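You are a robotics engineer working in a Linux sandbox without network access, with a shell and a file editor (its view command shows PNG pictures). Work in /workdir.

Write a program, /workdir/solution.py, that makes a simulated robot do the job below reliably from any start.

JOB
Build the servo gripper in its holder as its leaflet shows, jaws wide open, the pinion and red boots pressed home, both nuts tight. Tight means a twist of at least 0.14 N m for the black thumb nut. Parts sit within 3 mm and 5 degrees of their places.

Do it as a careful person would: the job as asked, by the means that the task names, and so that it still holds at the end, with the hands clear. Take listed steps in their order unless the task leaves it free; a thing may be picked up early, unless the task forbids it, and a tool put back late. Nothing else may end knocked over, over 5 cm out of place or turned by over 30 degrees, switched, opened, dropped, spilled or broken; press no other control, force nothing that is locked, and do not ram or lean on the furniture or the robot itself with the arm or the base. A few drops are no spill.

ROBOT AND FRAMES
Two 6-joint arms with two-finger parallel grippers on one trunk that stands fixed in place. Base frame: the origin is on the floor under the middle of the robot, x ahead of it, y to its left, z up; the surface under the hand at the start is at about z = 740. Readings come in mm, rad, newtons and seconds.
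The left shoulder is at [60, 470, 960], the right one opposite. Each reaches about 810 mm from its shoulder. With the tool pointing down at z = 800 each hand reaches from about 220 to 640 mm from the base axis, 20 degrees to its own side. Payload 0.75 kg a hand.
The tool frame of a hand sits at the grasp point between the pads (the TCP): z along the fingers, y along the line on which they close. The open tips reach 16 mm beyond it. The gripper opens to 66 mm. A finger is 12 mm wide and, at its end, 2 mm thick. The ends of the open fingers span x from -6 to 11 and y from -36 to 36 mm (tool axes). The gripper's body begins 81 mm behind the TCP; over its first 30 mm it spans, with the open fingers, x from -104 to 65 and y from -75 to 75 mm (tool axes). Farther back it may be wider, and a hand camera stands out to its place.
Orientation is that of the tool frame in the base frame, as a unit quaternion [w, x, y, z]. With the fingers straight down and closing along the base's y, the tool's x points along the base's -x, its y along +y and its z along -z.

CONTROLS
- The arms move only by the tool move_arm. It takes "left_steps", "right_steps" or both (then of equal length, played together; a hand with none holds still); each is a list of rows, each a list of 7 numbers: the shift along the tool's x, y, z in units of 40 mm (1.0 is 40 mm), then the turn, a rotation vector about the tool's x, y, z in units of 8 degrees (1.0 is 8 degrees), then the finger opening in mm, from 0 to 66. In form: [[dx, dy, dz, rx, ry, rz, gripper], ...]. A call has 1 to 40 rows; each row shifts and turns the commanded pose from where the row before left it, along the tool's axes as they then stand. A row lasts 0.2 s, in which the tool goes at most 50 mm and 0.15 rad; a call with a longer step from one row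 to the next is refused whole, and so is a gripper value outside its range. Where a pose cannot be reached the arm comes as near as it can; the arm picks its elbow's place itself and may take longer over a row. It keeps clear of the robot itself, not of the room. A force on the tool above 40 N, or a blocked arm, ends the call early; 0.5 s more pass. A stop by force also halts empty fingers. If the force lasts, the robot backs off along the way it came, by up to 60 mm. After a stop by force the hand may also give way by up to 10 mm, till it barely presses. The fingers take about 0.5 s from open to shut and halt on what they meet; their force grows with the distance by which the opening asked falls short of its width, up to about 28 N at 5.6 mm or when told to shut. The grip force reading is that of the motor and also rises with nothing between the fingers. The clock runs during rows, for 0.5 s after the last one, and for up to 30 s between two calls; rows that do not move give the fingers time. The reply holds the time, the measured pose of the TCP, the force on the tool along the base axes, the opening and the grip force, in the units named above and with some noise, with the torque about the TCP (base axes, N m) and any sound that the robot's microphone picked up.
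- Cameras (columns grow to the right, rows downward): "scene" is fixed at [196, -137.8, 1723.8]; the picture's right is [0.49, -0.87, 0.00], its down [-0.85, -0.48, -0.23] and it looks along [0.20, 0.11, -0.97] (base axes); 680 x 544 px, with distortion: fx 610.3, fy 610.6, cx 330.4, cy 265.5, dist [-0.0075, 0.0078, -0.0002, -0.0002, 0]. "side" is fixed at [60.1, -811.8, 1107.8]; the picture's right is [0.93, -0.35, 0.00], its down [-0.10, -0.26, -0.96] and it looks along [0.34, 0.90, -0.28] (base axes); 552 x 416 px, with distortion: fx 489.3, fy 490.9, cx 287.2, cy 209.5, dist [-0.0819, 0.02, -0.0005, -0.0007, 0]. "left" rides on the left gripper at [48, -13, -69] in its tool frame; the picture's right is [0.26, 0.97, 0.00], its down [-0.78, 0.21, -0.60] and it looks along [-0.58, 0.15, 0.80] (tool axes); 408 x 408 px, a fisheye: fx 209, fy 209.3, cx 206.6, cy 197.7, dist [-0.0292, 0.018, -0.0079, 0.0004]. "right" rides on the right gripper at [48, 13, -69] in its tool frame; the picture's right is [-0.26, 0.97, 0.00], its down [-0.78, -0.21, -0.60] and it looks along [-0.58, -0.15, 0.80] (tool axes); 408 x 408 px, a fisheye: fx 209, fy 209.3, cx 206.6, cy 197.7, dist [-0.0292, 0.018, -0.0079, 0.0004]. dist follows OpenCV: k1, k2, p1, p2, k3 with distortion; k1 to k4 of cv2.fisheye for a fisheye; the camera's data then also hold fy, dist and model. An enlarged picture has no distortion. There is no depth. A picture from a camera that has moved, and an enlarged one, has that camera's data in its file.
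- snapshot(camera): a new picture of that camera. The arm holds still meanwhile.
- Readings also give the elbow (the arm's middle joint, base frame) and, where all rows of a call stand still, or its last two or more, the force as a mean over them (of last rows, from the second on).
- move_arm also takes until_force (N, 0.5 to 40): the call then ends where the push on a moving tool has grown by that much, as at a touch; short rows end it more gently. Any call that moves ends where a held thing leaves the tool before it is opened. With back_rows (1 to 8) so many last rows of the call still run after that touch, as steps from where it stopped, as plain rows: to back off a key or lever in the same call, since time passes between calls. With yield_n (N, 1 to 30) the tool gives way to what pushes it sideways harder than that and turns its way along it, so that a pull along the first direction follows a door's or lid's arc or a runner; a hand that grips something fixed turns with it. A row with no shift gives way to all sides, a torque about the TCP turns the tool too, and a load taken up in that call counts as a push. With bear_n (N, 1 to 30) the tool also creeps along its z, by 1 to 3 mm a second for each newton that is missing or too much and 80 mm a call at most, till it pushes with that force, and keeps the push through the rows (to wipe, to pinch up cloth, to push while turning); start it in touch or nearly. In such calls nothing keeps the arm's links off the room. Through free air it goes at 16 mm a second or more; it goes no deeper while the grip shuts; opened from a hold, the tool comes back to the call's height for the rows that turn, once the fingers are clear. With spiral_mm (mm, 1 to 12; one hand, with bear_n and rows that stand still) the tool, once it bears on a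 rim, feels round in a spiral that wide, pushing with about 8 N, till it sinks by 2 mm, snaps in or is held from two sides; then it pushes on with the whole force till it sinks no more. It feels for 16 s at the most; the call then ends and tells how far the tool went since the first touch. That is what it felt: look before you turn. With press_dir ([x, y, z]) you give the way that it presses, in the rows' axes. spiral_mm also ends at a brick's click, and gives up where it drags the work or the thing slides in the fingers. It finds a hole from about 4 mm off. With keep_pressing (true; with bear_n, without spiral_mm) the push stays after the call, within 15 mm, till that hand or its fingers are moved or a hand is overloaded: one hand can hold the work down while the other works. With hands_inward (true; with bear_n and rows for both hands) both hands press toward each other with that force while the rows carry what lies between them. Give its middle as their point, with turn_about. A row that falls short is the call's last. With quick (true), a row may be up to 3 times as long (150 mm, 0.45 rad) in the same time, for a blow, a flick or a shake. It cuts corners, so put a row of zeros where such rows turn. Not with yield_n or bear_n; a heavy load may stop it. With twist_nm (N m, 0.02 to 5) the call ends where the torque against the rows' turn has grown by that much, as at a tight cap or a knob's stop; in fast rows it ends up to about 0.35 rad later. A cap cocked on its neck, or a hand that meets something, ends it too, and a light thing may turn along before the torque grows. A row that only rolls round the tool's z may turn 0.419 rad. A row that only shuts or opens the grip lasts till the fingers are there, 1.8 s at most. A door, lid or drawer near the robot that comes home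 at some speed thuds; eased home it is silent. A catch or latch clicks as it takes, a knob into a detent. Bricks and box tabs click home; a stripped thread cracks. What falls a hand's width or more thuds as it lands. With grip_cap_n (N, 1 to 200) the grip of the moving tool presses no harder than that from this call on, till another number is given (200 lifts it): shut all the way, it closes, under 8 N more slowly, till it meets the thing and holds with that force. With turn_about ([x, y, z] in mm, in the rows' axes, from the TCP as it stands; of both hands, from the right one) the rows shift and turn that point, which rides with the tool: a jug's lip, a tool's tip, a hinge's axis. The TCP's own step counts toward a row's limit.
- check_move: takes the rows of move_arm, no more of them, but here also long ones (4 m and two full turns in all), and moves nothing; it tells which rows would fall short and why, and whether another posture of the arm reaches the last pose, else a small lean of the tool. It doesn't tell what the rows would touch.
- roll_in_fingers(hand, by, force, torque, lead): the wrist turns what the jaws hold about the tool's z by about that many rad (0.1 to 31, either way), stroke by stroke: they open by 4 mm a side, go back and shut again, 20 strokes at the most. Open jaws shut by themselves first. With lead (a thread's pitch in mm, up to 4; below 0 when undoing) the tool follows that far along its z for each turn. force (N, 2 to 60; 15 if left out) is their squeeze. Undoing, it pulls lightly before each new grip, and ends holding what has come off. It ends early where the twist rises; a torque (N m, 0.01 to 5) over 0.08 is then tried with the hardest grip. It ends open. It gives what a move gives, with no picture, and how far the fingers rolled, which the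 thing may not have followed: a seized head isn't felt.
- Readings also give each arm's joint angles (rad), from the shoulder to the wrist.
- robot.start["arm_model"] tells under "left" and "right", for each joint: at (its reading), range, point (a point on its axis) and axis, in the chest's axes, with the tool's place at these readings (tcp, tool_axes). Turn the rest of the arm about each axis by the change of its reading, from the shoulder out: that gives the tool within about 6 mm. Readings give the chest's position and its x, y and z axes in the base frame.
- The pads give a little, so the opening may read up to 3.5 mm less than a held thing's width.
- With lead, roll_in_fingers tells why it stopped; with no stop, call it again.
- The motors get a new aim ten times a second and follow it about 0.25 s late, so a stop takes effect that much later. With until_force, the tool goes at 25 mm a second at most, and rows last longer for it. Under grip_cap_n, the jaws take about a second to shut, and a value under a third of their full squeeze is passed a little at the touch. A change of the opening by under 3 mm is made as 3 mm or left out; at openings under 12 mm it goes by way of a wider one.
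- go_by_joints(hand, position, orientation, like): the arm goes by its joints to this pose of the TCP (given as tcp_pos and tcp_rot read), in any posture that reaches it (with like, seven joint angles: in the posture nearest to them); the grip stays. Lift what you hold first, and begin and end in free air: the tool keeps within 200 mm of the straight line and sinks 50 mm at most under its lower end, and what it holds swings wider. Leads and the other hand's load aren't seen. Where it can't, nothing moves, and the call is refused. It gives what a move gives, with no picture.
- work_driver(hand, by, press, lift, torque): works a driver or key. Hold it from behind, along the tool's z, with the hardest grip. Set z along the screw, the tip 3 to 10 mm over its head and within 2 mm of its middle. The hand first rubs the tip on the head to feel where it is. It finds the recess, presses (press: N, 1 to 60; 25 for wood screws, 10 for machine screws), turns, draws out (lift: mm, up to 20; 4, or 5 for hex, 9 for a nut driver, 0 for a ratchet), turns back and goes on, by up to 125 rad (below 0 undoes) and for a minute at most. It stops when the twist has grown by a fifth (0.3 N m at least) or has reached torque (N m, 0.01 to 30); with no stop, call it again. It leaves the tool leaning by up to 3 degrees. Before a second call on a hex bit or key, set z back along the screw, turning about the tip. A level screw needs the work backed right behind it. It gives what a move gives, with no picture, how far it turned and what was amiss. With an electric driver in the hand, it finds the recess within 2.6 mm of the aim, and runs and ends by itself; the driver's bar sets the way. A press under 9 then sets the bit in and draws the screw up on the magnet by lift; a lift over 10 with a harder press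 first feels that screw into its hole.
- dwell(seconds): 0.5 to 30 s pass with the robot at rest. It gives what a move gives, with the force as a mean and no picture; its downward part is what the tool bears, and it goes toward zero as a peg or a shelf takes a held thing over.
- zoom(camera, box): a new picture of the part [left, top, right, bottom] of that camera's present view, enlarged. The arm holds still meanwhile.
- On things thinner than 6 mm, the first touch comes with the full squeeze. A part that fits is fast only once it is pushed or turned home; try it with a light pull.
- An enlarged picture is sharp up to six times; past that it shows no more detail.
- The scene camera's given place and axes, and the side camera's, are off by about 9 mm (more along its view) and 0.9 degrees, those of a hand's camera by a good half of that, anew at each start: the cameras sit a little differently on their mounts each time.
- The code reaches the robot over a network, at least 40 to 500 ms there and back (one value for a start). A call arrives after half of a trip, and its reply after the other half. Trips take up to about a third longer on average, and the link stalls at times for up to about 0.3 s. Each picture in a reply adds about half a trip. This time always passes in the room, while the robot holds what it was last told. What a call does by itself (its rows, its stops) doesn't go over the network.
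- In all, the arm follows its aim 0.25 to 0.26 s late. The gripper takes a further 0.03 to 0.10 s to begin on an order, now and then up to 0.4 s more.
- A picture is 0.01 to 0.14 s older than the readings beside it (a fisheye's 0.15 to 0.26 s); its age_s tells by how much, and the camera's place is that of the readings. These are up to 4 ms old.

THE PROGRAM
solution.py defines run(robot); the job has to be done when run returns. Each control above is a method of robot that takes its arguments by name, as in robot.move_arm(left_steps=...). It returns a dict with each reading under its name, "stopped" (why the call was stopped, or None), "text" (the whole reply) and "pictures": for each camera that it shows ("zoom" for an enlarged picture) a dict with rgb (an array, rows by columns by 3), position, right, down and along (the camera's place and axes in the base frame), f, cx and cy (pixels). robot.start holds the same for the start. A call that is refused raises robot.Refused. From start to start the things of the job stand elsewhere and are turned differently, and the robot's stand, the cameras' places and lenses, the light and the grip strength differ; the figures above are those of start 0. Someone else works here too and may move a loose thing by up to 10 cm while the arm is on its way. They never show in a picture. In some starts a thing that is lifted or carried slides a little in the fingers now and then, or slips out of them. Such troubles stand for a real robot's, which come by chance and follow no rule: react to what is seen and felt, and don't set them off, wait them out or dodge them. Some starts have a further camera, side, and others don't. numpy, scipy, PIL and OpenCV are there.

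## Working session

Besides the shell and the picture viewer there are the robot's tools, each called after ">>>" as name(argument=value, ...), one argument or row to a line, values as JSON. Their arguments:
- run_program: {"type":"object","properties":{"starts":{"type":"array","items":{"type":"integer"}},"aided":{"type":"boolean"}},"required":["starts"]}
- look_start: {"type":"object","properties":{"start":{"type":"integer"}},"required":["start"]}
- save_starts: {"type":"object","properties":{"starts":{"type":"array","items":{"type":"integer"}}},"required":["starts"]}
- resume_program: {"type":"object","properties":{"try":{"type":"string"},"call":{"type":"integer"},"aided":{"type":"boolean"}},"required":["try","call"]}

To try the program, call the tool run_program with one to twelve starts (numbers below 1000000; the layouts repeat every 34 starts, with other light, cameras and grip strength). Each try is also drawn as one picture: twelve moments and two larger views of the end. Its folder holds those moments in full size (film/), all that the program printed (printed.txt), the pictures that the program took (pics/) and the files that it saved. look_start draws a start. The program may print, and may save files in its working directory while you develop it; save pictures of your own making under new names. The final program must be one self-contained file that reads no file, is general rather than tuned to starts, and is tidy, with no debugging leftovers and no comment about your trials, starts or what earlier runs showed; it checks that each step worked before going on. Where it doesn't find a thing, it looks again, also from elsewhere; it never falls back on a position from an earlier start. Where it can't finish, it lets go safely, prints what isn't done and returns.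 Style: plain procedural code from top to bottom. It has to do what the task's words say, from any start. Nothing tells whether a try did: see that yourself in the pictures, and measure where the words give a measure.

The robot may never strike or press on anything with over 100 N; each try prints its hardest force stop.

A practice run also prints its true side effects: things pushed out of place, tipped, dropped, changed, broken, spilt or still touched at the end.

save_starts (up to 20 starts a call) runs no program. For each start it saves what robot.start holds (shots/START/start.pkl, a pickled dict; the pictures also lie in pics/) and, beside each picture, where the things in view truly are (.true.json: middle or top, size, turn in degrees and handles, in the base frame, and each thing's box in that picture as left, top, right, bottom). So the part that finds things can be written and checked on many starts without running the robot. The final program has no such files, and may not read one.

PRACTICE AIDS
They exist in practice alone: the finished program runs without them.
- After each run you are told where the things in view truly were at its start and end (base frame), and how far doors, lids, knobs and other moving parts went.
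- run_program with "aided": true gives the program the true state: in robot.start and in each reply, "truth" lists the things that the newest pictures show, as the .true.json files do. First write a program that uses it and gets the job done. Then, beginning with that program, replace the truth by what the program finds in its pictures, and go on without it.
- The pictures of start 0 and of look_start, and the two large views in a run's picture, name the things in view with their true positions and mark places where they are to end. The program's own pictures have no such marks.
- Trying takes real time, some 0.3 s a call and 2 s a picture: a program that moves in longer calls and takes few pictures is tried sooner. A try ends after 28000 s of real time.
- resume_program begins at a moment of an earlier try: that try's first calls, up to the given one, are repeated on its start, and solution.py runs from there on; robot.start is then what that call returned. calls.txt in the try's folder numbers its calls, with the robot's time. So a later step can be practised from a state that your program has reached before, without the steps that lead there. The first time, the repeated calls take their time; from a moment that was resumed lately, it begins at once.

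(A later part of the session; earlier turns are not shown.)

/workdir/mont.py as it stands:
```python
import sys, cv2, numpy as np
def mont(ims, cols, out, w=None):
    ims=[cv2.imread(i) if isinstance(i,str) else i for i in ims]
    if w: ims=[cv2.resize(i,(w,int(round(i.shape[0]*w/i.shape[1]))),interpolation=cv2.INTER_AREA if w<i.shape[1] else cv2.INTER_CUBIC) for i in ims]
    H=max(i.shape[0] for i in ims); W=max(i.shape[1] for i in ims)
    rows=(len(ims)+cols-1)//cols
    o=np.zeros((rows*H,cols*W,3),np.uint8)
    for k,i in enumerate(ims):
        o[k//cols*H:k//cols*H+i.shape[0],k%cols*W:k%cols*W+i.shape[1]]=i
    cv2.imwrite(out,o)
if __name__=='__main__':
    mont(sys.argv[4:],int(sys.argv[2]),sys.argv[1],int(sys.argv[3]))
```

```bash
cd /workdir; for d in runs/028_*; do echo "== $d"; grep "STEP\|FAILED\|END\|Error\|SLIPPED\|SHORT" $d/log.txt | cut -c1-140; done
```

```text
== runs/028_start0
6 15 TRAVEL SHORT None (array([-0.99, -3.74, 14.93]), array([-0.02, -0.01, -0. ]))
20 48 TRAVEL SHORT None (array([-0.89, 2.8 , 13.74]), array([0.02, -0.02, 0.01]))
49 96 TRAVEL SHORT None (array([2.68, 2.71, 11.88]), array([0.02, -0.03, -0. ]))
55 110 TRAVEL SHORT None (array([1.67, 2.46, 16.59]), array([0.02, -0.02, -0. ]))
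105 174 STEP servo [([485.0, -66.0, 769.0], -90.0, 0, [748.0, 790.0])] [([485.0, -55.0, 778.0], -90.0, 0, [744.0, 813.0])]
109 190 TRAVEL SHORT None (array([4.83, -2.71, 12.11]), array([-0.02, -0.01, 0. ]))
156 252 STEP plate [([484.0, -54.0, 792.0], -90.0, 0, [785.0, 798.0])] [([485.0, -55.0, 778.0], -90.0, 0, [744.0, 813.0])]
204 322 STEP pinion [([485.0, -55.0, 798.0], 179.0, 0, [785.0, 810.0])] [([485.0, -55.0, 778.0], -90.0, 0, [744.0, 813.0])]
208 338 TRAVEL SHORT None (array([1.34, 7.03, 15.16]), array([0.03, -0.01, -0.01]))
250 390 STEP rack [([321.0, -243.0, 765.0], -106.0, 0, [740.0, 790.0]), ([490.0, -70.0, 814.0], -90.0, 0, [789.0, 839.0])] []
296 455 STEP rack [([479.0, -39.0, 814.0], 90.0, 0, [789.0, 839.0]), ([491.0, -69.0, 814.0], -91.0, 0, [789.0, 839.0])] []
340 517 STEP cover [([485.0, -54.0, 802.0], -90.0, 0, [798.0, 806.0])] [([485.0, -55.0, 778.0], -90.0, 0, [744.0, 813.0])]
344 533 TRAVEL SHORT None (array([1.36, 6.66, 10.95]), array([0.02, -0.01, 0. ]))
487 824 STEP nut [([518.0, -55.0, 814.0], -80.0, 0, [806.0, 822.0]), ([594.0, -50.0, 748.0], -105.0, 0, [740.0, 756.0])] [([485.0, -55.0, 77
497 846 PICK FAILED nut [([518.0, -55.0, 814.0], -77.0, 0, [806.0, 822.0]), ([594.0, -50.0, 748.0], -105.0, 0, [740.0, 756.0])]
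503 860 TRAVEL SHORT None (array([2.69, 1.09, 16.84]), array([0.03, -0.02, -0. ]))
511 879 TRAVEL SHORT None (array([0.77, 3.54, 16.3 ]), array([0.02, -0.02, -0. ]))
519 899 TRAVEL SHORT None (array([2.46, 2.24, 16.16]), array([0.02, -0.02, -0. ]))
524 910 PICK FAILED nut [([518.0, -55.0, 814.0], -77.0, 0, [806.0, 822.0]), ([594.0, -50.0, 748.0], -105.0, 0, [740.0, 756.0])]
532 926 TRAVEL SHORT None (array([0.78, 0.77, 15.1 ]), array([0.02, -0.02, 0. ]))
540 946 TRAVEL SHORT None (array([1.76, 2.62, 14.39]), array([0.02, -0.02, 0. ]))
673 1235 STEP nut [([518.0, -55.0, 814.0], -69.0, 0, [806.0, 822.0]), ([452.0, -55.0, 814.0], -92.0, 0, [806.0, 822.0])] [([485.0, -55.0, 77
719 1309 BUILD FAILED boot held [([578.0, -190.0, 749.0], 178.0, 90, [740.0, 759.0]), ([501.0, -174.0, 774.0], -36.0, 90, [765.0, 784.0])]
744 1354 TRAVEL SHORT None (array([-0.09, 4.69, 12.48]), array([0.02, -0.01, -0. ]))
798 1428 STEP boot [([578.0, -190.0, 749.0], 178.0, 90, [740.0, 759.0]), ([485.0, -95.0, 831.0], -90.0, 0, [819.0, 843.0])] [([485.0, -55.0,
804 1443 TRAVEL SHORT None (array([1.69, 2.26, 13.32]), array([0.01, -0.02, -0. ]))
845 1506 BUILD FAILED boot held [([306.0, -46.0, 776.0], 169.0, 90, [766.0, 785.0]), ([485.0, -95.0, 831.0], -90.0, 0, [819.0, 843.0])]
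870 1550 TRAVEL SHORT None (array([-0.19, 5.2 , 12.23]), array([0.02, -0.01, 0. ]))
936 1640 STEP boot [([486.0, -14.0, 831.0], -90.0, 0, [819.0, 843.0]), ([485.0, -95.0, 831.0], -90.0, 0, [819.0, 843.0])] [([485.0, -55.0, 7
941 1644 END cpu 112
== runs/028_start1
6 14 TRAVEL SHORT None (array([0.91, -0.47, 15.5 ]), array([-0.03, -0.01, -0. ]))
20 46 TRAVEL SHORT None (array([-2.19, 1.64, 13.95]), array([0.02, -0.02, 0. ]))
54 94 TRAVEL SHORT None (array([1.12, 4.07, 11.3 ]), array([0.03, -0. , -0.01]))
60 109 TRAVEL SHORT None (array([2.19, 2.76, 15.95]), array([0.02, -0.02, -0. ]))
104 158 STEP servo [([486.0, -14.0, 769.0], -90.0, 0, [748.0, 790.0])] [([485.0, -5.0, 778.0], -90.0, 0, [744.0, 813.0])]
108 170 TRAVEL SHORT None (array([3.43, -2.83, 14.5 ]), array([-0.01, -0.02, 0. ]))
109 170 PICK FAILED plate [([447.0, 128.0, 746.0], -97.0, 0, [740.0, 752.0])]
120 200 PICK FAILED plate [([447.0, 128.0, 746.0], -97.0, 0, [740.0, 752.0])]
132 230 PICK FAILED plate [([447.0, 128.0, 746.0], -97.0, 0, [740.0, 752.0])]
138 244 TRAVEL SHORT None (array([0.2 , -5.06, 11.7 ]), array([-0.02, -0.01, -0. ]))
184 293 STEP plate [([484.0, -5.0, 792.0], -90.0, 0, [785.0, 798.0])] [([485.0, -5.0, 778.0], -90.0, 0, [744.0, 813.0])]
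223 343 STEP pinion [([484.0, -5.0, 798.0], -120.0, 0, [785.0, 810.0])] [([485.0, -5.0, 778.0], -90.0, 0, [744.0, 813.0])]
270 405 STEP rack [([572.0, 13.0, 765.0], -103.0, 0, [740.0, 790.0]), ([491.0, -21.0, 814.0], -90.0, 0, [789.0, 839.0])] []
273 413 TRAVEL SHORT None (array([1.39, 3.4 , 17.55]), array([0.02, -0.02, -0. ]))
339 502 STEP rack [([478.0, 11.0, 814.0], 90.0, 0, [789.0, 839.0]), ([490.0, -19.0, 814.0], -90.0, 0, [789.0, 839.0])] []
345 514 TRAVEL SHORT None (array([1.69, 2.71, 14.63]), array([0.02, -0.02, -0. ]))
393 582 STEP cover [([484.0, -6.0, 802.0], -90.0, 0, [798.0, 806.0])] [([485.0, -5.0, 778.0], -90.0, 0, [744.0, 813.0])]
569 904 STEP nut [([292.0, -197.0, 748.0], -3.0, 0, [740.0, 756.0]), ([518.0, -5.0, 814.0], 18.0, 0, [806.0, 822.0])] [([485.0, -5.0, 778.0]
724 1210 STEP nut [([452.0, -5.0, 814.0], -94.0, 0, [806.0, 822.0]), ([518.0, -5.0, 814.0], 46.0, 0, [806.0, 822.0])] [([485.0, -5.0, 778.0]
755 1259 TRAVEL SHORT None (array([1.3 , -6.76, 12.75]), array([-0.03, -0. , 0. ]))
799 1323 TRAVEL SHORT None (array([-0.59, 3.17, 14.95]), array([0.02, -0.01, 0. ]))
810 1334 STEP boot [([596.0, -90.0, 749.0], -62.0, 90, [740.0, 759.0]), ([485.0, -45.0, 831.0], 90.0, 0, [819.0, 843.0])] [([485.0, -5.0, 77
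816 1349 TRAVEL SHORT None (array([3.79, -0.85, 18.39]), array([0.02, -0.02, -0.01]))
846 1394 TRAVEL SHORT None (array([0.64, -5.16, 11.04]), array([-0.03, -0.01, -0. ]))
902 1464 STEP boot [([485.0, 36.0, 831.0], 90.0, 0, [819.0, 843.0]), ([485.0, -44.0, 831.0], 90.0, 0, [819.0, 843.0])] [([485.0, -5.0, 778.0
907 1468 END cpu 116
== runs/028_start10
20 46 TRAVEL SHORT None (array([0.95, 4.09, 15.69]), array([0.03, -0.01, 0. ]))
55 108 TRAVEL SHORT None (array([1.75, 1.78, 12.78]), array([0.02, -0.02, -0. ]))
85 160 TRAVEL SHORT None (array([3.28, -7.15, 15.94]), array([-0.03, -0.01, 0.01]))
136 227 STEP servo [([485.0, 34.0, 769.0], -90.0, 0, [748.0, 790.0])] [([485.0, 45.0, 778.0], -90.0, 0, [744.0, 813.0])]
182 298 STEP plate [([486.0, 45.0, 792.0], 90.0, 0, [785.0, 798.0])] [([485.0, 45.0, 778.0], -90.0, 0, [744.0, 813.0])]
222 365 STEP pinion [([485.0, 45.0, 798.0], -15.0, 0, [785.0, 810.0])] [([485.0, 45.0, 778.0], -90.0, 0, [744.0, 813.0])]
290 462 STEP rack [([492.0, 30.0, 814.0], -90.0, 0, [789.0, 839.0]), ([309.0, -38.0, 765.0], 118.0, 0, [740.0, 790.0])] []
293 471 TRAVEL SHORT None (array([0.41, -6.96, 12.59]), array([-0.03, -0. , 0. ]))
358 545 STEP rack [([491.0, 30.0, 814.0], -90.0, 0, [789.0, 839.0]), ([478.0, 60.0, 814.0], 90.0, 0, [789.0, 839.0])] []
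361 554 TRAVEL SHORT None (array([0.42, -4.28, 13.89]), array([-0.02, -0.02, 0. ]))
401 599 STEP cover [([486.0, 45.0, 802.0], -90.0, 0, [798.0, 806.0])] [([485.0, 45.0, 778.0], -90.0, 0, [744.0, 813.0])]
405 610 TRAVEL SHORT None (array([5.79, -1.93, 13.14]), array([-0.01, -0.02, 0.01]))
596 946 STEP nut [([518.0, 45.0, 814.0], -119.0, 0, [806.0, 822.0]), ([597.0, -42.0, 748.0], -75.0, 0, [740.0, 756.0])] [([485.0, 45.0, 778.
600 960 TRAVEL SHORT None (array([4.05, 4.33, 19.8 ]), array([0.02, -0.02, 0. ]))
637 1016 TRAVEL SHORT None (array([-0.73, -4.78, 13.94]), array([-0.02, -0.01, -0.01]))
741 1248 STEP nut [([518.0, 45.0, 814.0], -73.0, 0, [806.0, 822.0]), ([452.0, 45.0, 814.0], -102.0, 0, [806.0, 822.0])] [([485.0, 45.0, 778.
776 1304 TRAVEL SHORT None (array([-1.75, -5.69, 11.19]), array([-0.02, -0. , 0. ]))
830 1374 STEP boot [([485.0, 5.0, 831.0], 90.0, 0, [819.0, 843.0]), ([509.0, -50.0, 749.0], 96.0, 90, [740.0, 759.0])] [([485.0, 45.0, 778.0
836 1387 TRAVEL SHORT None (array([1.62, 3.26, 14.52]), array([0.02, -0.02, -0. ]))
881 1453 TRAVEL SHORT None (array([5.89, -3.37, 13.74]), array([-0.02, -0.02, 0. ]))
891 1464 STEP boot [([486.0, 7.0, 831.0], 90.0, 0, [819.0, 843.0]), ([486.0, 85.0, 831.0], -90.0, 0, [819.0, 843.0])] [([485.0, 45.0, 778.0]
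895 1474 TRAVEL SHORT None (array([0.76, -1.48, 15.73]), array([-0.02, -0.01, 0. ]))
914 1495 END cpu 80
== runs/028_start14
20 41 TRAVEL SHORT None (array([2.83, 4.02, 19.03]), array([0.03, -0.02, 0.01]))
51 82 TRAVEL SHORT None (array([2.85, 5.02, 13.19]), array([0.02, -0.02, 0. ]))
97 139 STEP servo [([485.0, 84.0, 769.0], -90.0, 0, [748.0, 790.0])] [([485.0, 95.0, 778.0], -90.0, 0, [744.0, 813.0])]
101 153 TRAVEL SHORT None (array([2.66, -2.02, 12.45]), array([-0.01, -0.02, -0. ]))
139 184 STEP plate [([486.0, 95.0, 792.0], -90.0, 0, [785.0, 798.0])] [([485.0, 95.0, 778.0], -90.0, 0, [744.0, 813.0])]
143 195 TRAVEL SHORT None (array([1.5 , 3.4 , 17.24]), array([0.02, -0.02, 0. ]))
178 223 STEP pinion [([485.0, 96.0, 798.0], -17.0, 0, [785.0, 810.0])] [([485.0, 95.0, 778.0], -90.0, 0, [744.0, 813.0])]
223 276 STEP rack [([492.0, 79.0, 814.0], -90.0, 0, [789.0, 839.0]), ([309.0, 242.0, 765.0], -158.0, 0, [740.0, 790.0])] []
266 319 STEP rack [([490.0, 80.0, 814.0], -90.0, 0, [789.0, 839.0]), ([478.0, 110.0, 814.0], 90.0, 0, [789.0, 839.0])] []
269 327 TRAVEL SHORT None (array([2.87, -4.75, 16.09]), array([-0.03, -0.01, 0. ]))
279 337 SLIPPED cover 0.0 [([345.0, -35.0, 744.0], -92.0, 0, [740.0, 748.0])]
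286 352 TRAVEL SHORT None (array([0.74, 7.56, 11.34]), array([0.03, -0.01, -0. ]))
291 371 TRAVEL SHORT None (array([0.17, -6.02, 12.69]), array([-0.02, -0. , 0. ]))
297 377 PICK FAILED cover [([345.0, -35.0, 744.0], -92.0, 0, [740.0, 748.0])]
303 393 TRAVEL SHORT None (array([-0.77, 1.96, 12.01]), array([0.03, -0.01, -0. ]))
308 411 TRAVEL SHORT None (array([2.09, -4.65, 14.69]), array([-0.03, -0.01, 0.01]))
347 442 STEP cover [([486.0, 94.0, 802.0], -90.0, 0, [798.0, 806.0])] [([485.0, 95.0, 778.0], -90.0, 0, [744.0, 813.0])]
487 710 STEP nut [([403.0, -60.0, 748.0], -95.0, 0, [740.0, 756.0]), ([518.0, 95.0, 814.0], 109.0, 0, [806.0, 822.0])] [([485.0, 95.0, 778.0
491 725 TRAVEL SHORT None (array([1.21, -2.75, 13.89]), array([-0.03, -0.01, 0. ]))
627 977 STEP nut [([452.0, 95.0, 814.0], -51.0, 0, [806.0, 822.0]), ([518.0, 95.0, 814.0], 123.0, 0, [806.0, 822.0])] [([485.0, 95.0, 778.0]
672 1040 BUILD FAILED boot held [([277.0, 82.0, 774.0], 95.0, 90, [765.0, 784.0]), ([529.0, -28.0, 749.0], 174.0, 90, [740.0, 759.0])]
697 1081 TRAVEL SHORT None (array([-1.3 , -6.93, 12.59]), array([-0.03, -0.01, 0. ]))
751 1139 STEP boot [([486.0, 54.0, 831.0], 91.0, 0, [819.0, 843.0]), ([529.0, -28.0, 749.0], 174.0, 90, [740.0, 759.0])] [([485.0, 95.0, 778
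757 1151 TRAVEL SHORT None (array([1.24, 2.95, 18.25]), array([0.03, -0.02, 0. ]))
776 1174 SLIPPED boot 18.7 [([486.0, 54.0, 831.0], 91.0, 0, [819.0, 843.0]), ([302.0, 98.0, 750.0], -141.0, 90, [740.0, 759.0])]
802 1214 TRAVEL SHORT None (array([-1.36, -2.71, 12.37]), array([-0.02, -0.01, 0. ]))
818 1235 BUILD FAILED boot held [([486.0, 54.0, 831.0], 91.0, 0, [819.0, 843.0]), ([486.0, 130.0, 875.0], 92.0, 89, [864.0, 887.0])]
896 1363 BUILD FAILED boot held [([486.0, 54.0, 831.0], 91.0, 0, [819.0, 843.0]), ([497.0, 130.0, 874.0], 90.0, 12, [860.0, 889.0])]
920 1401 TRAVEL SHORT None (array([-0.81, -4.55, 14.66]), array([-0.03, -0.01, -0. ]))
977 1465 STEP boot [([486.0, 55.0, 831.0], 91.0, 0, [819.0, 843.0]), ([485.0, 135.0, 831.0], 91.0, 0, [819.0, 843.0])] [([485.0, 95.0, 778.0
982 1468 END cpu 119
== runs/028_start3
20 42 TRAVEL SHORT None (array([1.99, 1.7 , 16.79]), array([0.03, -0.01, -0. ]))
50 83 TRAVEL SHORT None (array([2.47, -3.05, 13.31]), array([-0.02, -0.02, 0. ]))
117 167 STEP servo [([535.0, 85.0, 769.0], -90.0, 0, [748.0, 790.0])] [([535.0, 95.0, 778.0], -90.0, 0, [744.0, 813.0])]
121 178 TRAVEL SHORT None (array([3.27, 5.19, 19.84]), array([0.03, -0.02, -0. ]))
147 214 TRAVEL SHORT None (array([3.79, -5.93, 12.53]), array([-0.02, -0.02, 0.01]))
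196 260 STEP plate [([535.0, 95.0, 792.0], -90.0, 0, [785.0, 798.0])] [([535.0, 95.0, 778.0], -90.0, 0, [744.0, 813.0])]
200 274 TRAVEL SHORT None (array([2.25, -4.38, 11.53]), array([-0.03, -0.01, 0. ]))
236 314 STEP pinion [([536.0, 94.0, 798.0], -91.0, 0, [785.0, 810.0])] [([535.0, 95.0, 778.0], -90.0, 0, [744.0, 813.0])]
240 328 TRAVEL SHORT None (array([3.21, 0.25, 11.9 ]), array([-0.01, -0.02, 0.01]))
288 384 STEP rack [([542.0, 80.0, 814.0], -89.0, 0, [789.0, 839.0]), ([428.0, -77.0, 765.0], -157.0, 0, [740.0, 790.0])] []
317 430 TRAVEL SHORT None (array([0.48, -6.76, 13.74]), array([-0.03, -0.01, 0.01]))
360 474 STEP rack [([541.0, 80.0, 814.0], -90.0, 0, [789.0, 839.0]), ([529.0, 110.0, 814.0], 90.0, 0, [789.0, 839.0])] []
406 526 STEP cover [([534.0, 95.0, 802.0], -90.0, 0, [798.0, 806.0])] [([535.0, 95.0, 778.0], -90.0, 0, [744.0, 813.0])]
410 542 TRAVEL SHORT None (array([2.26, -6.05, 13.75]), array([-0.03, -0.02, 0.01]))
594 857 STEP nut [([304.0, 151.0, 748.0], -122.0, 0, [740.0, 756.0]), ([568.0, 95.0, 814.0], -127.0, 0, [806.0, 822.0])] [([535.0, 95.0, 778
601 868 TRAVEL SHORT None (array([3.26, -1.34, 16.95]), array([-0.01, -0.03, 0. ]))
609 885 TRAVEL SHORT None (array([2.42, -0.03, 19.86]), array([-0.01, -0.03, -0. ]))
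618 902 TRAVEL SHORT None (array([0.64, -1.97, 18.78]), array([-0.01, -0.03, 0. ]))
626 919 TRAVEL SHORT None (array([4.89, -0.02, 20.56]), array([-0.02, -0.03, 0. ]))
635 937 TRAVEL SHORT None (array([2.86, -0.95, 18.83]), array([-0.02, -0.03, -0. ]))
643 954 TRAVEL SHORT None (array([0.3 , -3.89, 16.77]), array([-0.01, -0.03, -0. ]))
651 970 TRAVEL SHORT None (array([0.97, -2.8 , 20. ]), array([-0.01, -0.03, -0. ]))
660 988 TRAVEL SHORT None (array([2.61, 0.05, 17.35]), array([-0.02, -0.03, 0. ]))
668 1005 TRAVEL SHORT None (array([1.11, -1.33, 18.74]), array([-0.02, -0.03, -0. ]))
676 1022 TRAVEL SHORT None (array([5.3 , -0.05, 18.08]), array([-0.01, -0.03, 0.01]))
684 1038 TRAVEL SHORT None (array([3.66, -3.29, 16.5 ]), array([-0.02, -0.04, 0. ]))
688 1049 END cpu 118
== runs/028_start9
6 15 TRAVEL SHORT None (array([-0.89, -2.06, 16.22]), array([-0.02, -0.01, -0. ]))
20 47 TRAVEL SHORT None (array([2.1 , 2.35, 13.21]), array([0.02, -0.02, 0. ]))
55 109 TRAVEL SHORT None (array([1.71, 6.69, 14.18]), array([0.03, -0.01, 0. ]))
123 209 STEP servo [([485.0, -64.0, 769.0], -90.0, 0, [748.0, 790.0])] [([485.0, -55.0, 778.0], -90.0, 0, [744.0, 813.0])]
127 226 TRAVEL SHORT None (array([1.59, -5.19, 11.86]), array([-0.01, -0.02, -0. ]))
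167 282 STEP plate [([486.0, -55.0, 792.0], 89.0, 0, [785.0, 798.0])] [([485.0, -55.0, 778.0], -90.0, 0, [744.0, 813.0])]
171 297 TRAVEL SHORT None (array([-0.98, 7.28, 12.78]), array([0.03, -0. , -0. ]))
215 360 STEP pinion [([486.0, -54.0, 798.0], 29.0, 0, [785.0, 810.0])] [([485.0, -55.0, 778.0], -90.0, 0, [744.0, 813.0])]
266 431 STEP rack [([490.0, -71.0, 814.0], -91.0, 0, [789.0, 839.0]), ([386.0, -223.0, 765.0], -54.0, 0, [740.0, 790.0])] []
308 490 STEP rack [([490.0, -70.0, 814.0], -91.0, 0, [789.0, 839.0]), ([478.0, -40.0, 814.0], 90.0, 0, [789.0, 839.0])] []
356 558 STEP cover [([485.0, -54.0, 802.0], 90.0, 0, [798.0, 806.0])] [([485.0, -55.0, 778.0], -90.0, 0, [744.0, 813.0])]
360 573 TRAVEL SHORT None (array([-2.17, 7.5 , 9.59]), array([0.02, -0.01, 0.01]))
515 887 STEP nut [([518.0, -55.0, 814.0], 57.0, 0, [806.0, 822.0]), ([255.0, -61.0, 748.0], 167.0, 0, [740.0, 756.0])] [([485.0, -55.0, 778.
669 1207 STEP nut [([518.0, -55.0, 814.0], 74.0, 0, [806.0, 822.0]), ([452.0, -55.0, 814.0], 85.0, 0, [806.0, 822.0])] [([485.0, -55.0, 778.
700 1262 TRAVEL SHORT None (array([2.28, -3.43, 13.45]), array([-0.02, -0.01, 0.01]))
710 1274 BUILD FAILED boot held [([349.0, -39.0, 774.0], 176.0, 90, [765.0, 784.0]), ([337.0, 51.0, 749.0], 146.0, 90, [740.0, 759.0])]
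735 1318 TRAVEL SHORT None (array([1.86, -3.56, 14.35]), array([-0.03, -0.01, -0. ]))
745 1330 BUILD FAILED boot held [([316.0, -17.0, 776.0], 17.0, 90, [766.0, 785.0]), ([337.0, 51.0, 749.0], 146.0, 90, [740.0, 759.0])]
770 1373 TRAVEL SHORT None (array([3.38, -3.3 , 13.85]), array([-0.02, -0.01, 0.01]))
817 1439 TRAVEL SHORT None (array([4.92, -1.65, 13.65]), array([0.02, -0.02, -0. ]))
827 1450 STEP boot [([485.0, -96.0, 831.0], 90.0, 0, [819.0, 843.0]), ([337.0, 51.0, 749.0], 146.0, 90, [740.0, 759.0])] [([485.0, -55.0, 77
833 1467 TRAVEL SHORT None (array([0.01, -5.22, 15.02]), array([-0.02, -0.01, 0. ]))
889 1547 TRAVEL SHORT None (array([1.3 , 3.47, 17.6 ]), array([0.02, -0.02, -0. ]))
899 1558 STEP boot [([486.0, -95.0, 831.0], 90.0, 0, [819.0, 843.0]), ([485.0, -15.0, 833.0], 91.0, 0, [821.0, 845.0])] [([485.0, -55.0, 778
904 1562 END cpu 88
```

```bash
cd /workdir; wc -l src/*.py; cat solution.py; cat base.py; cat devlib.py; cat ed.py
```

```text
   102 src/a_geometry.py
   101 src/b_shapes.py
   127 src/c_models.py
   191 src/d_vision.py
    65 src/e_arm.py
   219 src/f_calibration.py
   283 src/g_motion.py
   280 src/h_planning.py
   385 src/i_survey.py
   168 src/j_handling.py
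   294 src/k_steps.py
   125 src/l_nuts.py
   114 src/m_run.py
  2454 total
import sys; sys.path.insert(0,'/workdir')
from base import *
import base
def run(robot):
    DEV['sketch']=True
    dev_run(robot,base.run)
import os
os.environ.setdefault('OMP_NUM_THREADS','1'); os.environ.setdefault('OPENBLAS_NUM_THREADS','1')
import pickle,sys,glob,re
import numpy as np
for f in sorted(glob.glob('/workdir/src/*.py'))+['/workdir/devlib.py']: exec(compile(open(f).read(),f,'exec'))
from mont import mont
DEV['sketch']=False
class Still:
    def __init__(s,n): s.start=pickle.load(open(f'/workdir/shots/{n}/start.pkl','rb'))
def all_truth(n):
    import json
    T=[]
    for f in glob.glob(f'/workdir/shots/{n}/pics/*.true.json'):
        j=json.load(open(f)); T+=j if isinstance(j,list) else j['things']
    return T
# development helpers, exec'd into the program's namespace
import pickle,os,json,sys,traceback,time as _time
DEV={'log':None,'t':0,'n':0,'calls':[],'truth':[],'sk':0,'sketch':True}
UNKNOWNS['side']=slice(52,52)
_known=known
def known(work,name,estimate=None): return np.zeros(6) if name=='side' else _known(work,name,estimate)
np.set_printoptions(suppress=True,linewidth=200,precision=2)
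NAMES={'gripper housing':'holder','guide plate':'plate','gripper cover':'cover','gripper servo':'servo','rack jaw':'rack','pinion':'pinion','black thumb nut':'nut','finger boot':'boot'}
def note(*a):
    import re
    s=re.sub(r'\[ ','[',re.sub(' +',' ',' '.join(str(x) for x in a)))
    print('%d %.0f %s'%(DEV['n'],DEV['t'],s),file=DEV['log'] or sys.stdout,flush=True)
def six(T):
    x=to_six(T); x[3:]/=DEG; return x.round(1)
def describe(g):
    T=g['pose']; return 'at %s z %s x %s'%(apply(T,TIP).round(),T[:3,2].round(2),T[:3,0].round(2))
def true_pose(n,ce,yaw):
    T=shift(ce[0],ce[1],740)@turn_z(yaw*DEG)
    if n=='rack': T=T@shift(25.5,-6.4,0)
    if n=='boot': T=T@shift(0,0,9.4)@turn_y(-np.pi/2)@shift(0,0,-12)
    return T
def draw(view,bodies,screens=(),scale=1,col=(255,255,0),im=None):
    if im is None: im=cv2.resize((255*(view['rgb'][...,::-1]/255)**.7).astype(np.uint8),None,fx=scale,fy=scale,interpolation=cv2.INTER_CUBIC)
    e=seen_edges(view,bodies,screens,most=1000) if bodies else []
    if len(e):
        px,n=edge_pixels(view,e)
        for u in px: cv2.circle(im,tuple(int(x) for x in np.round(((u+.5)*scale-.5)*16)),9,col,-1,cv2.LINE_AA,4)
    return im
def sketch(view,tag,bodies=(),screens=()):
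    if not DEV['sketch']: return
    os.makedirs('dbg',exist_ok=True); im=draw(view,bodies,screens,1.25); DEV['sk']+=1
    cv2.putText(im,'%d %s'%(DEV['n'],tag),(3,14),0,.5,(255,255,255),1); cv2.imwrite('dbg/%04d_%03d_%s.jpg'%(DEV['n'],DEV['sk']%1000,tag.replace(' ','_')),im)
def truth(kind):
    return [(t['centre'],t['yaw'],t['tilt'],t['foot_top_z']) for t in DEV['truth'] if NAMES.get(t['name'])==kind]
def peek(work,tag,point=None,size=45):
    """pictures for my own eyes"""
    p=apply(holder_pose(work),[0,0,65]) if point is None else point
    for cam in('side',):
        if cam in work['lenses']: sketch(take_view(work,cam,p+size*np.vstack([np.eye(3),-np.eye(3)]),0),'peek '+tag)
class Recorder:
    def __init__(s,robot): s.r=robot; s.start=robot.start; s.Refused=robot.Refused; DEV['truth']=robot.start.get('truth',[]); DEV['log']=open('log.txt','w'); DEV['calls'].append(('start',{},s.slim(robot.start)))
    def slim(s,r): return dict(r,pictures={k:{a:b for a,b in p.items() if a!='rgb'} for k,p in (r.get('pictures') or {}).items()})
    def __getattr__(s,name):
        def call(**kw):
            r=getattr(s.r,name)(**kw); DEV['n']+=1; DEV['t']=r.get('time',DEV['t']); DEV['truth']=r.get('truth',DEV['truth'])
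            DEV['calls'].append((name,kw,s.slim(r))); DEV['last']=r
            extra=[l for l in r['text'].split('\n') if not l.startswith(('stops so far','left_','right_','chest','time','left joints','right joints'))] if 'time' in r else []
            if extra: note('TEXT',' / '.join(extra)[:260])
            return r
        return call
def checkpoint(work,tag):
    note('CHECKPOINT',tag,'cpu %.0f'%_time.process_time()); work['time']=DEV['t']; pickle.dump({k:v for k,v in work.items() if k!='robot'},open('state_%d.pkl'%DEV['n'],'wb'))
def dev_run(robot,body):
    rec=Recorder(robot)
    try: body(rec)
    except Exception: note(traceback.format_exc()); raise
    finally: note('END cpu %.0f'%_time.process_time()); pickle.dump(DEV['calls'],open('rec.pkl','wb'))
def survey_truth(work,T):
    t=[t for t in T if t['name']=='gripper housing'][0]
    work['estimate'][:4]=[*t['centre'][:2],740,t['yaw']*DEG]; work['doubt'][:4,:4]=np.diag([16,16,4,.0005])
    seen=set()
    for t in T:
        k=NAMES.get(t['name']); key=(k,tuple(t['centre']))
        if k and k!='holder' and key not in seen: seen.add(key); work['parts'].append(dict(kind=k,state='loose',failed=[],pose=true_pose(k,t['centre'],t['yaw'])))
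    hx,hy=work['estimate'][:2]
    a=np.array([[hx+168,y,740] for y in(hy-260,hy+260)]+[[hx+256,y,z] for y in(hy-260,hy+260) for z in(740,1010)])
    work['fixtures']=[(make_shape([{'corners':a,'edges':segment(a[0],a[1])}]),np.eye(4))]

def check_survey(work,T):
    for p in work['parts']:
        if p['state']!='loose': continue
        if p['pose'] is None: note('SURVEY',p['kind'],'MISSING'); continue
        c=[true_pose(p['kind'],t['centre'],t['yaw']) for t in T if NAMES.get(t['name'])==p['kind']]
        if not c: continue
        m=centre_of(p['kind']); t=min(c,key=lambda t:np.linalg.norm(apply(t,m)-apply(p['pose'],m)))
        note('SURVEY',p['kind'],(apply(p['pose'],m)-apply(t,m)).round(1),round(wrap(yaw_of(p['pose']@inverse(t)),2*np.pi/(1 if p['kind']=='boot' else SYMMETRY[p['kind']]))/DEG,1))

def resumed(robot,folder,n):
    work=pickle.load(open('/workdir/runs/%s/state_%d.pkl'%(folder,n),'rb')); work['robot']=robot; DEV['n']=n; work.setdefault('heard','')
    for a in work['arms'].values(): take_readings(a,robot.start)
    return work
def begin(robot):
    """fresh start, or the checkpoint whose readings match"""
    import glob
    DEV['sketch']=True
    if robot.start['time']>0.5:
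        for f in sorted(glob.glob('/workdir/runs/*/state_*.pkl'),reverse=True):
            w=pickle.load(open(f,'rb'))
            if all(np.abs(np.delete(robot.start[h+'_joint angles'],2)-w['arms'][h]['joints']).max()<.05 for h in HANDS) and f.split('/')[-2].split('_')[1]==os.getcwd().split('_')[-1] and abs(w.get('time',robot.start['time'])-robot.start['time'])<3:
                note('RESUMED',f); return resumed(robot,f.split('/')[-2],int(f.split('_')[-1][:-4]))
        raise Exception('no checkpoint')
    work=start_work(robot)
    work['parts']=[dict(kind=k,state='loose',failed=[],pose=None) for k,_ in STEPS]
    T=list(robot.start['truth'])
    note('HOLDER',find_holder(work),known(work,'holder'),truth('holder'))
    T+=DEV['truth']
    for a in work['arms'].values(): calibrate(work,a)
    survey(work); check_survey(work,T+DEV['truth'])
    checkpoint(work,'surveyed')
    return work
def edit(f,*pairs):
    p='/workdir/'+f; s=open(p).read()
    for a,b in pairs:
        if isinstance(a,tuple): i=s.index(a[0]); j=s.index(a[1],i) if a[1] else len(s); s=s[:i]+b+s[j:]
        else: assert a in s,(f,a); s=s.replace(a,b)
    open(p,'w').write(s)
```

```bash
cd /workdir; cat src/a_geometry.py src/b_shapes.py src/c_models.py
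```

```text
import itertools

import cv2
import numpy as np
from scipy.spatial import ConvexHull

# ---------------------------------------------------------------------------
# Poses: 4 x 4 matrices, millimetres and radians
# ---------------------------------------------------------------------------

DEG = np.pi / 180
UP = np.array([0.0, 0.0, 1.0])


def unit(v):
    return np.asarray(v, float) / (np.linalg.norm(v, axis=-1, keepdims=True) + 1e-12)


def shift(x, y=None, z=None):
    pose = np.eye(4)
    pose[:3, 3] = x if y is None else (x, y, z)
    return pose


def turn(vector):
    pose = np.eye(4)
    pose[:3, :3] = cv2.Rodrigues(np.asarray(vector, float))[0]
    return pose


def turn_x(angle):
    return turn([angle, 0, 0])


def turn_y(angle):
    return turn([0, angle, 0])


def turn_z(angle):
    return turn([0, 0, angle])


def inverse(pose):
    result = np.eye(4)
    result[:3, :3] = pose[:3, :3].T
    result[:3, 3] = -pose[:3, :3].T @ pose[:3, 3]
    return result


def apply(pose, points):
    return np.asarray(points, float) @ pose[:3, :3].T + pose[:3, 3]


def from_six(six):
    """Pose from a shift and a rotation vector."""
    return shift(six[:3]) @ turn(six[3:])


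def to_six(pose):
    rot = pose[:3, :3]
    axis = np.array([rot[2, 1] - rot[1, 2], rot[0, 2] - rot[2, 0], rot[1, 0] - rot[0, 1]]) / 2
    sine, cosine = np.linalg.norm(axis), (np.trace(rot) - 1) / 2
    if cosine < -0.99:
        vector = cv2.Rodrigues(np.ascontiguousarray(rot))[0].ravel()
    else:
        vector = axis * (np.arctan2(sine, cosine) / sine if sine > 1e-9 else 1.0)
    return np.concatenate([pose[:3, 3], vector])


def yaw_of(pose):
    return np.arctan2(pose[1, 0] - pose[0, 1], pose[0, 0] + pose[1, 1])


def tilt_of(pose):
    return np.arccos(np.clip(pose[2, 2], -1, 1))


def wrap(angle, period=2 * np.pi):
    return (angle + period / 2) % period - period / 2


def spread(mm, degrees):
    """The covariance of a pose, from one or three standard deviations of each kind."""
    return np.diag(np.concatenate([np.ones(3) * mm, np.ones(3) * degrees * DEG]) ** 2)


def between(start, end, share):
    """The pose that share of the way along the straight line and the shortest turn."""
    pose = start @ turn(to_six(inverse(start) @ end)[3:] * share)
    pose[:3, 3] = start[:3, 3] + share * (end[:3, 3] - start[:3, 3])
    return pose


def lifted(pose, height):
    return shift(0, 0, height) @ pose


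def about(pivot, motion):
    """A motion that is given along the pivot's axes."""
    return pivot @ motion @ inverse(pivot)


# ---------------------------------------------------------------------------
# Shapes: convex solids (what they hide and hit) and their edges (what is seen)
# ---------------------------------------------------------------------------

EDGE_STEP = 1.5


def hull_planes(corners):
    """Faces [nx, ny, nz, d] of the convex hull; inside is n.p + d < 0."""
    planes = ConvexHull(corners).equations
    return planes[np.unique(planes.round(4), axis=0, return_index=True)[1]]


def segment(a, b):
    """Samples [point, direction] along a straight edge."""
    a, b = np.asarray(a, float), np.asarray(b, float)
    count = max(1, int(round(np.linalg.norm(b - a) / EDGE_STEP)))
    points = a + (np.arange(count)[:, None] + 0.5) / count * (b - a)
    return np.hstack([points, np.tile(unit(b - a), (count, 1))])


def outline(polygon, z):
    return np.vstack([segment([*a, z], [*b, z]) for a, b in zip(polygon, np.roll(polygon, -1, 0))])


def circle(x, y, radius, z):
    count = max(12, int(2 * np.pi * radius / EDGE_STEP))
    a = np.arange(count) * 2 * np.pi / count
    return np.column_stack([x + radius * np.cos(a), y + radius * np.sin(a), 0 * a + z,
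                            -np.sin(a), np.cos(a), 0 * a])


def rectangle(x0, x1, y0, y1):
    return np.array([[x0, y0], [x1, y0], [x1, y1], [x0, y1]], float)


def raised(polygon, z0, z1):
    return np.array([[x, y, z] for z in (z0, z1) for x, y in polygon])


def block(x0, x1, y0, y1, z0, z1):
    polygon = rectangle(x0, x1, y0, y1)
    edges = [outline(polygon, z0), outline(polygon, z1)]
    edges += [segment([x, y, z0], [x, y, z1]) for x, y in polygon]
    return {"corners": raised(polygon, z0, z1), "edges": np.vstack(edges)}


def loft(near, far):
    """The solid between two polygons in space; the far one's sides are no edges."""
    edges = [segment(a, b) for a, b in [*zip(near, far), *zip(near, np.roll(near, -1, 0))]]
    return {"corners": np.vstack([near, far]).astype(float), "edges": np.vstack(edges)}


def rounded_slab(half_x, half_y, radius, z0, z1):
    polygon = []
    for quarter, (sx, sy) in enumerate([(1, 1), (-1, 1), (-1, -1), (1, -1)]):
        for a in (quarter + np.linspace(0, 1, 4)) * np.pi / 2:
            polygon.append([sx * (half_x - radius) + radius * np.cos(a),
                            sy * (half_y - radius) + radius * np.sin(a)])
    polygon = np.array(polygon)
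    return {"corners": raised(polygon, z0, z1),
            "edges": np.vstack([outline(polygon, z0), outline(polygon, z1)])}


def cylinder(x, y, radius, z0, z1, rims=(0, 1)):
    a = np.arange(16) * np.pi / 8
    polygon = np.column_stack([x + radius * np.cos(a), y + radius * np.sin(a)])
    edges = [np.zeros((0, 6))] + [circle(x, y, radius, (z0, z1)[rim]) for rim in rims]
    return {"corners": raised(polygon, z0, z1), "edges": np.vstack(edges),
            "round": (x, y, radius, z0, z1)}


def depth_outside(solids, points):
    """How far each point lies outside the nearest solid (below zero: inside)."""
    planes, starts = solids
    distance = points @ planes[:, :3].T + planes[:, 3]
    return np.maximum.reduceat(distance, starts, axis=1).min(axis=1)


def join_solids(plane_sets):
    starts = np.cumsum([0] + [len(planes) for planes in plane_sets[:-1]])
    return np.vstack(plane_sets), starts


def make_shape(pieces, marks=(), hidden=()):
    """Union of pieces. Marks are further edges; hidden pieces have no edges."""
    solids = join_solids([hull_planes(piece["corners"]) for piece in [*pieces, *hidden]])
    edges = np.vstack([piece["edges"] for piece in pieces])
    first = unit(np.cross(edges[:, 3:], [0.31, 0.17, 0.93]))
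    second = np.cross(edges[:, 3:], first)
    filled = sum(depth_outside(solids, edges[:, :3] + 0.4 * (np.cos(a) * first + np.sin(a) * second)) < 0
                 for a in (np.arange(24) + 0.37) * np.pi / 12)
    edges = edges[(np.abs(filled - 12) > 2) & (filled < 22)]
    corners = np.vstack([piece["corners"] for piece in [*pieces, *hidden]])
    return {"solids": solids, "edges": np.vstack([edges, *marks]), "marks": np.vstack([edges[:0], *marks]),
            "corners": corners,
            "low": corners.min(axis=0), "high": corners.max(axis=0),
            "pieces": [piece["corners"] for piece in [*pieces, *hidden]],
            "rounds": [piece["round"] for piece in pieces if "round" in piece]}


# ---------------------------------------------------------------------------
# The kit and the gripper. A part's frame has z up as it is built in, from its underside.
# ---------------------------------------------------------------------------

SIDES = (-1, 1)
STUD_Y = 33.0
TOOTH = 2 * np.pi / 24


def mirrored(side, near, far):
    return sorted([side * near, side * far])


def housing_shape():
    """The origin is on the table under the servo's shaft."""
    pieces = [block(-42, -10.6, -42, 42, 4, 32.7), block(30.6, 42, -42, 42, 4, 32.7)]
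    for side in SIDES:
        pieces += [block(-42, 42, *mirrored(side, 10.6, 42), 4, 32.7),
                   block(-42, 42, *mirrored(side, 27, 42), 32.7, 45),
                   cylinder(0, side * STUD_Y, 3, 45, 72.5, rims=())]
    marks = [circle(0, side * STUD_Y, 2.7, 72.7) for side in SIDES] + [outline(rectangle(-10.6, 30.6, -10.6, 10.6), 32.7)]
    return make_shape(pieces, marks, hidden=[block(-12, 32, -12, 12, 4, 7)])


def holder_shape():
    """The tray that the housing stands in, with a millimetre of play."""
    pieces = []
    for side in SIDES:
        pieces += [block(-48, 48, *mirrored(side, 43.3, 48), 0, 18),
                   block(*mirrored(side, 43.3, 48), -48, 48, 0, 18),
                   block(*mirrored(side, 48, 57.5), -47.7, 47.7, 0, 3)]
    return make_shape(pieces, [circle(side * 53.5, y, 3.7, 3.3) for side in SIDES for y in (-35.8, 35.8)])


def servo_shape():
    pieces = [block(-19.75, 19.75, -9.85, 9.85, 0.3, 34.9), block(-26.7, 26.7, -8.9, 8.9, 25.1, 27.4),
              cylinder(-9.9, 0, 3, 35.9, 41.8, rims=())]
    holes = [circle(a * 24.1, b * 4.95, 1.8, 27.4) for a in SIDES for b in SIDES]
    return make_shape(pieces, holes + [circle(-9.9, 0, 3, 41.8)] * 3)


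def plate_shape():
    pieces, marks = [rounded_slab(50, 42, 5, 0, 4)], [circle(0, 0, 7.4, 4)]
    for side in SIDES:
        pieces += [block(-50, 50, *mirrored(side, 20.4, 24.6), 4, 12),
                   block(*mirrored(side, 46.5, 50), -20.4, 20.4, 4, 10),
                   cylinder(0, side * STUD_Y, 8, 4, 12)]
        pieces += [block(*mirrored(end, 15, 46.5), *mirrored(side, 8.8, 11.2), 4, 5.5) for end in SIDES]
        marks.append(circle(0, side * STUD_Y, 3.3, 12))
    return make_shape(pieces, marks)


def pinion_shape():
    marks = [circle(0, 0, 5.2, 25.1)]
    for tooth in range(24):
        flanks = [[11.0, -1.0, 12.15], [13.15, -0.35, 12.15], [13.15, 0.35, 12.15], [11.0, 1.0, 12.15]]
        a, b, c, d = apply(turn_z(tooth * TOOTH), flanks)
        marks += [segment(a, b), segment(c, d)]
    pieces = [cylinder(0, 0, 6.12, 12.15, 24.2), cylinder(0, 0, 12.85, 4.3, 12.05, rims=())]
    return make_shape(pieces, marks, hidden=[cylinder(0, 0, 6, 0, 4.3)])


def rack_shape():
    """The origin is under the post's middle; the bar runs along -x with its teeth toward -y."""
    pieces = [block(-6, 6, -8, 8, 0, 48.8), block(-56, 6, 12, 20, 0, 7.6), block(-6, 6, 8, 12, 2.5, 7.6)]
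    return make_shape(pieces, [outline(rectangle(-4.8, 4.8, -6.8, 6.8), 50)])


def cover_shape():
    holes = [circle(0, 0, 6.5, 8)] + [circle(0, side * STUD_Y, 3.3, 8) for side in SIDES]
    return make_shape([rounded_slab(18, 42, 8, 0, 8)], holes)


def nut_shape():
    return make_shape([cylinder(0, 0, 10.7, 7, 14.9, rims=(1,)), cylinder(0, 0, 6.75, 0, 7, rims=(0,))], [circle(0, 0, 9.6, 16)])


def boot_shape():
    mouth, seam = outline(rectangle(-7.6, 7.6, -9.5, 9.5), 0), outline(rectangle(-9.25, 9.25, -11.25, 11.25), 20.8)
    return make_shape([block(-9.25, 9.25, -11.25, 11.25, 0, 23.7)], [mouth, seam])


def finger_shape(side):
    """One finger of the shut gripper, in the tool frame."""
    mirror = np.array([1, side, 1])
    tip = np.array([[-0.9, 0, 16], [9.3, 0, 16], [9.3, 0.1, 16], [-0.9, 0.1, 16]])
    middle = np.array([[-14.4, 3.7, -22], [16.3, 3.7, -22], [16.3, 19.4, -22], [-14.4, 19.4, -22]])
    root = [(16.3, -22), (25, -31), (28, -38), (27, -44), (21, -50), (21, -81), (-22, -81), (-22, -45), (-14.4, -22)]
    root = np.array([[x, y, z] for x, z in root for y in (4.5, 24)])
    return make_shape([loft(tip * mirror, middle * mirror)], hidden=[{"corners": root * mirror}])


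SHAPES = {"holder": holder_shape(), "housing": housing_shape(), "servo": servo_shape(), "plate": plate_shape(),
          "pinion": pinion_shape(), "rack": rack_shape(), "cover": cover_shape(), "nut": nut_shape(),
          "boot": boot_shape()}
FINGERS = {side: finger_shape(side) for side in SIDES}


def surface_points(corners, spacing):
    """Points on the lines between all corners of a convex solid, no closer together than needed."""
    shares = np.linspace(0, 1, int(np.ptp(corners, axis=0).max() / spacing) + 2)[:, None, None, None]
    points = (corners[:, None] * shares + corners * (1 - shares)).reshape(-1, 3)
    points = np.vstack([corners, points[depth_outside(join_solids([hull_planes(corners)]), points) > -0.3]])
    return points[np.sort(np.unique(np.round(points / spacing), axis=0, return_index=True)[1])]


def hand_points():
    """The gripper's bar, its two camera housings and the wrist."""
    solids = [block(-25, 25, -76, 76, -110, -80), block(38, 65, -25, 25, -86, -57),
              block(-104, -62, -23, 23, -125, -87), block(-45, 32, -32, 32, -235, -110)]
    return np.vstack([surface_points(solid["corners"], 22) for solid in solids])


TIP = np.array([4.2, 0.0, 15.0])
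HAND_POINTS = hand_points()
HAND_CORNERS = HAND_POINTS[ConvexHull(HAND_POINTS).vertices]
FINGER_POINTS = np.vstack([surface_points(piece, spacing) for piece, spacing in zip(FINGERS[1]["pieces"], (3.5, 9))])


def finger_points(opening):
    return np.vstack([(FINGER_POINTS + [0, opening / 2, 0]) * [1, side, 1] for side in SIDES])


def finger_bodies(tool, opening):
    return [(FINGERS[side], tool @ shift(0, side * opening / 2, 0)) for side in SIDES]
```

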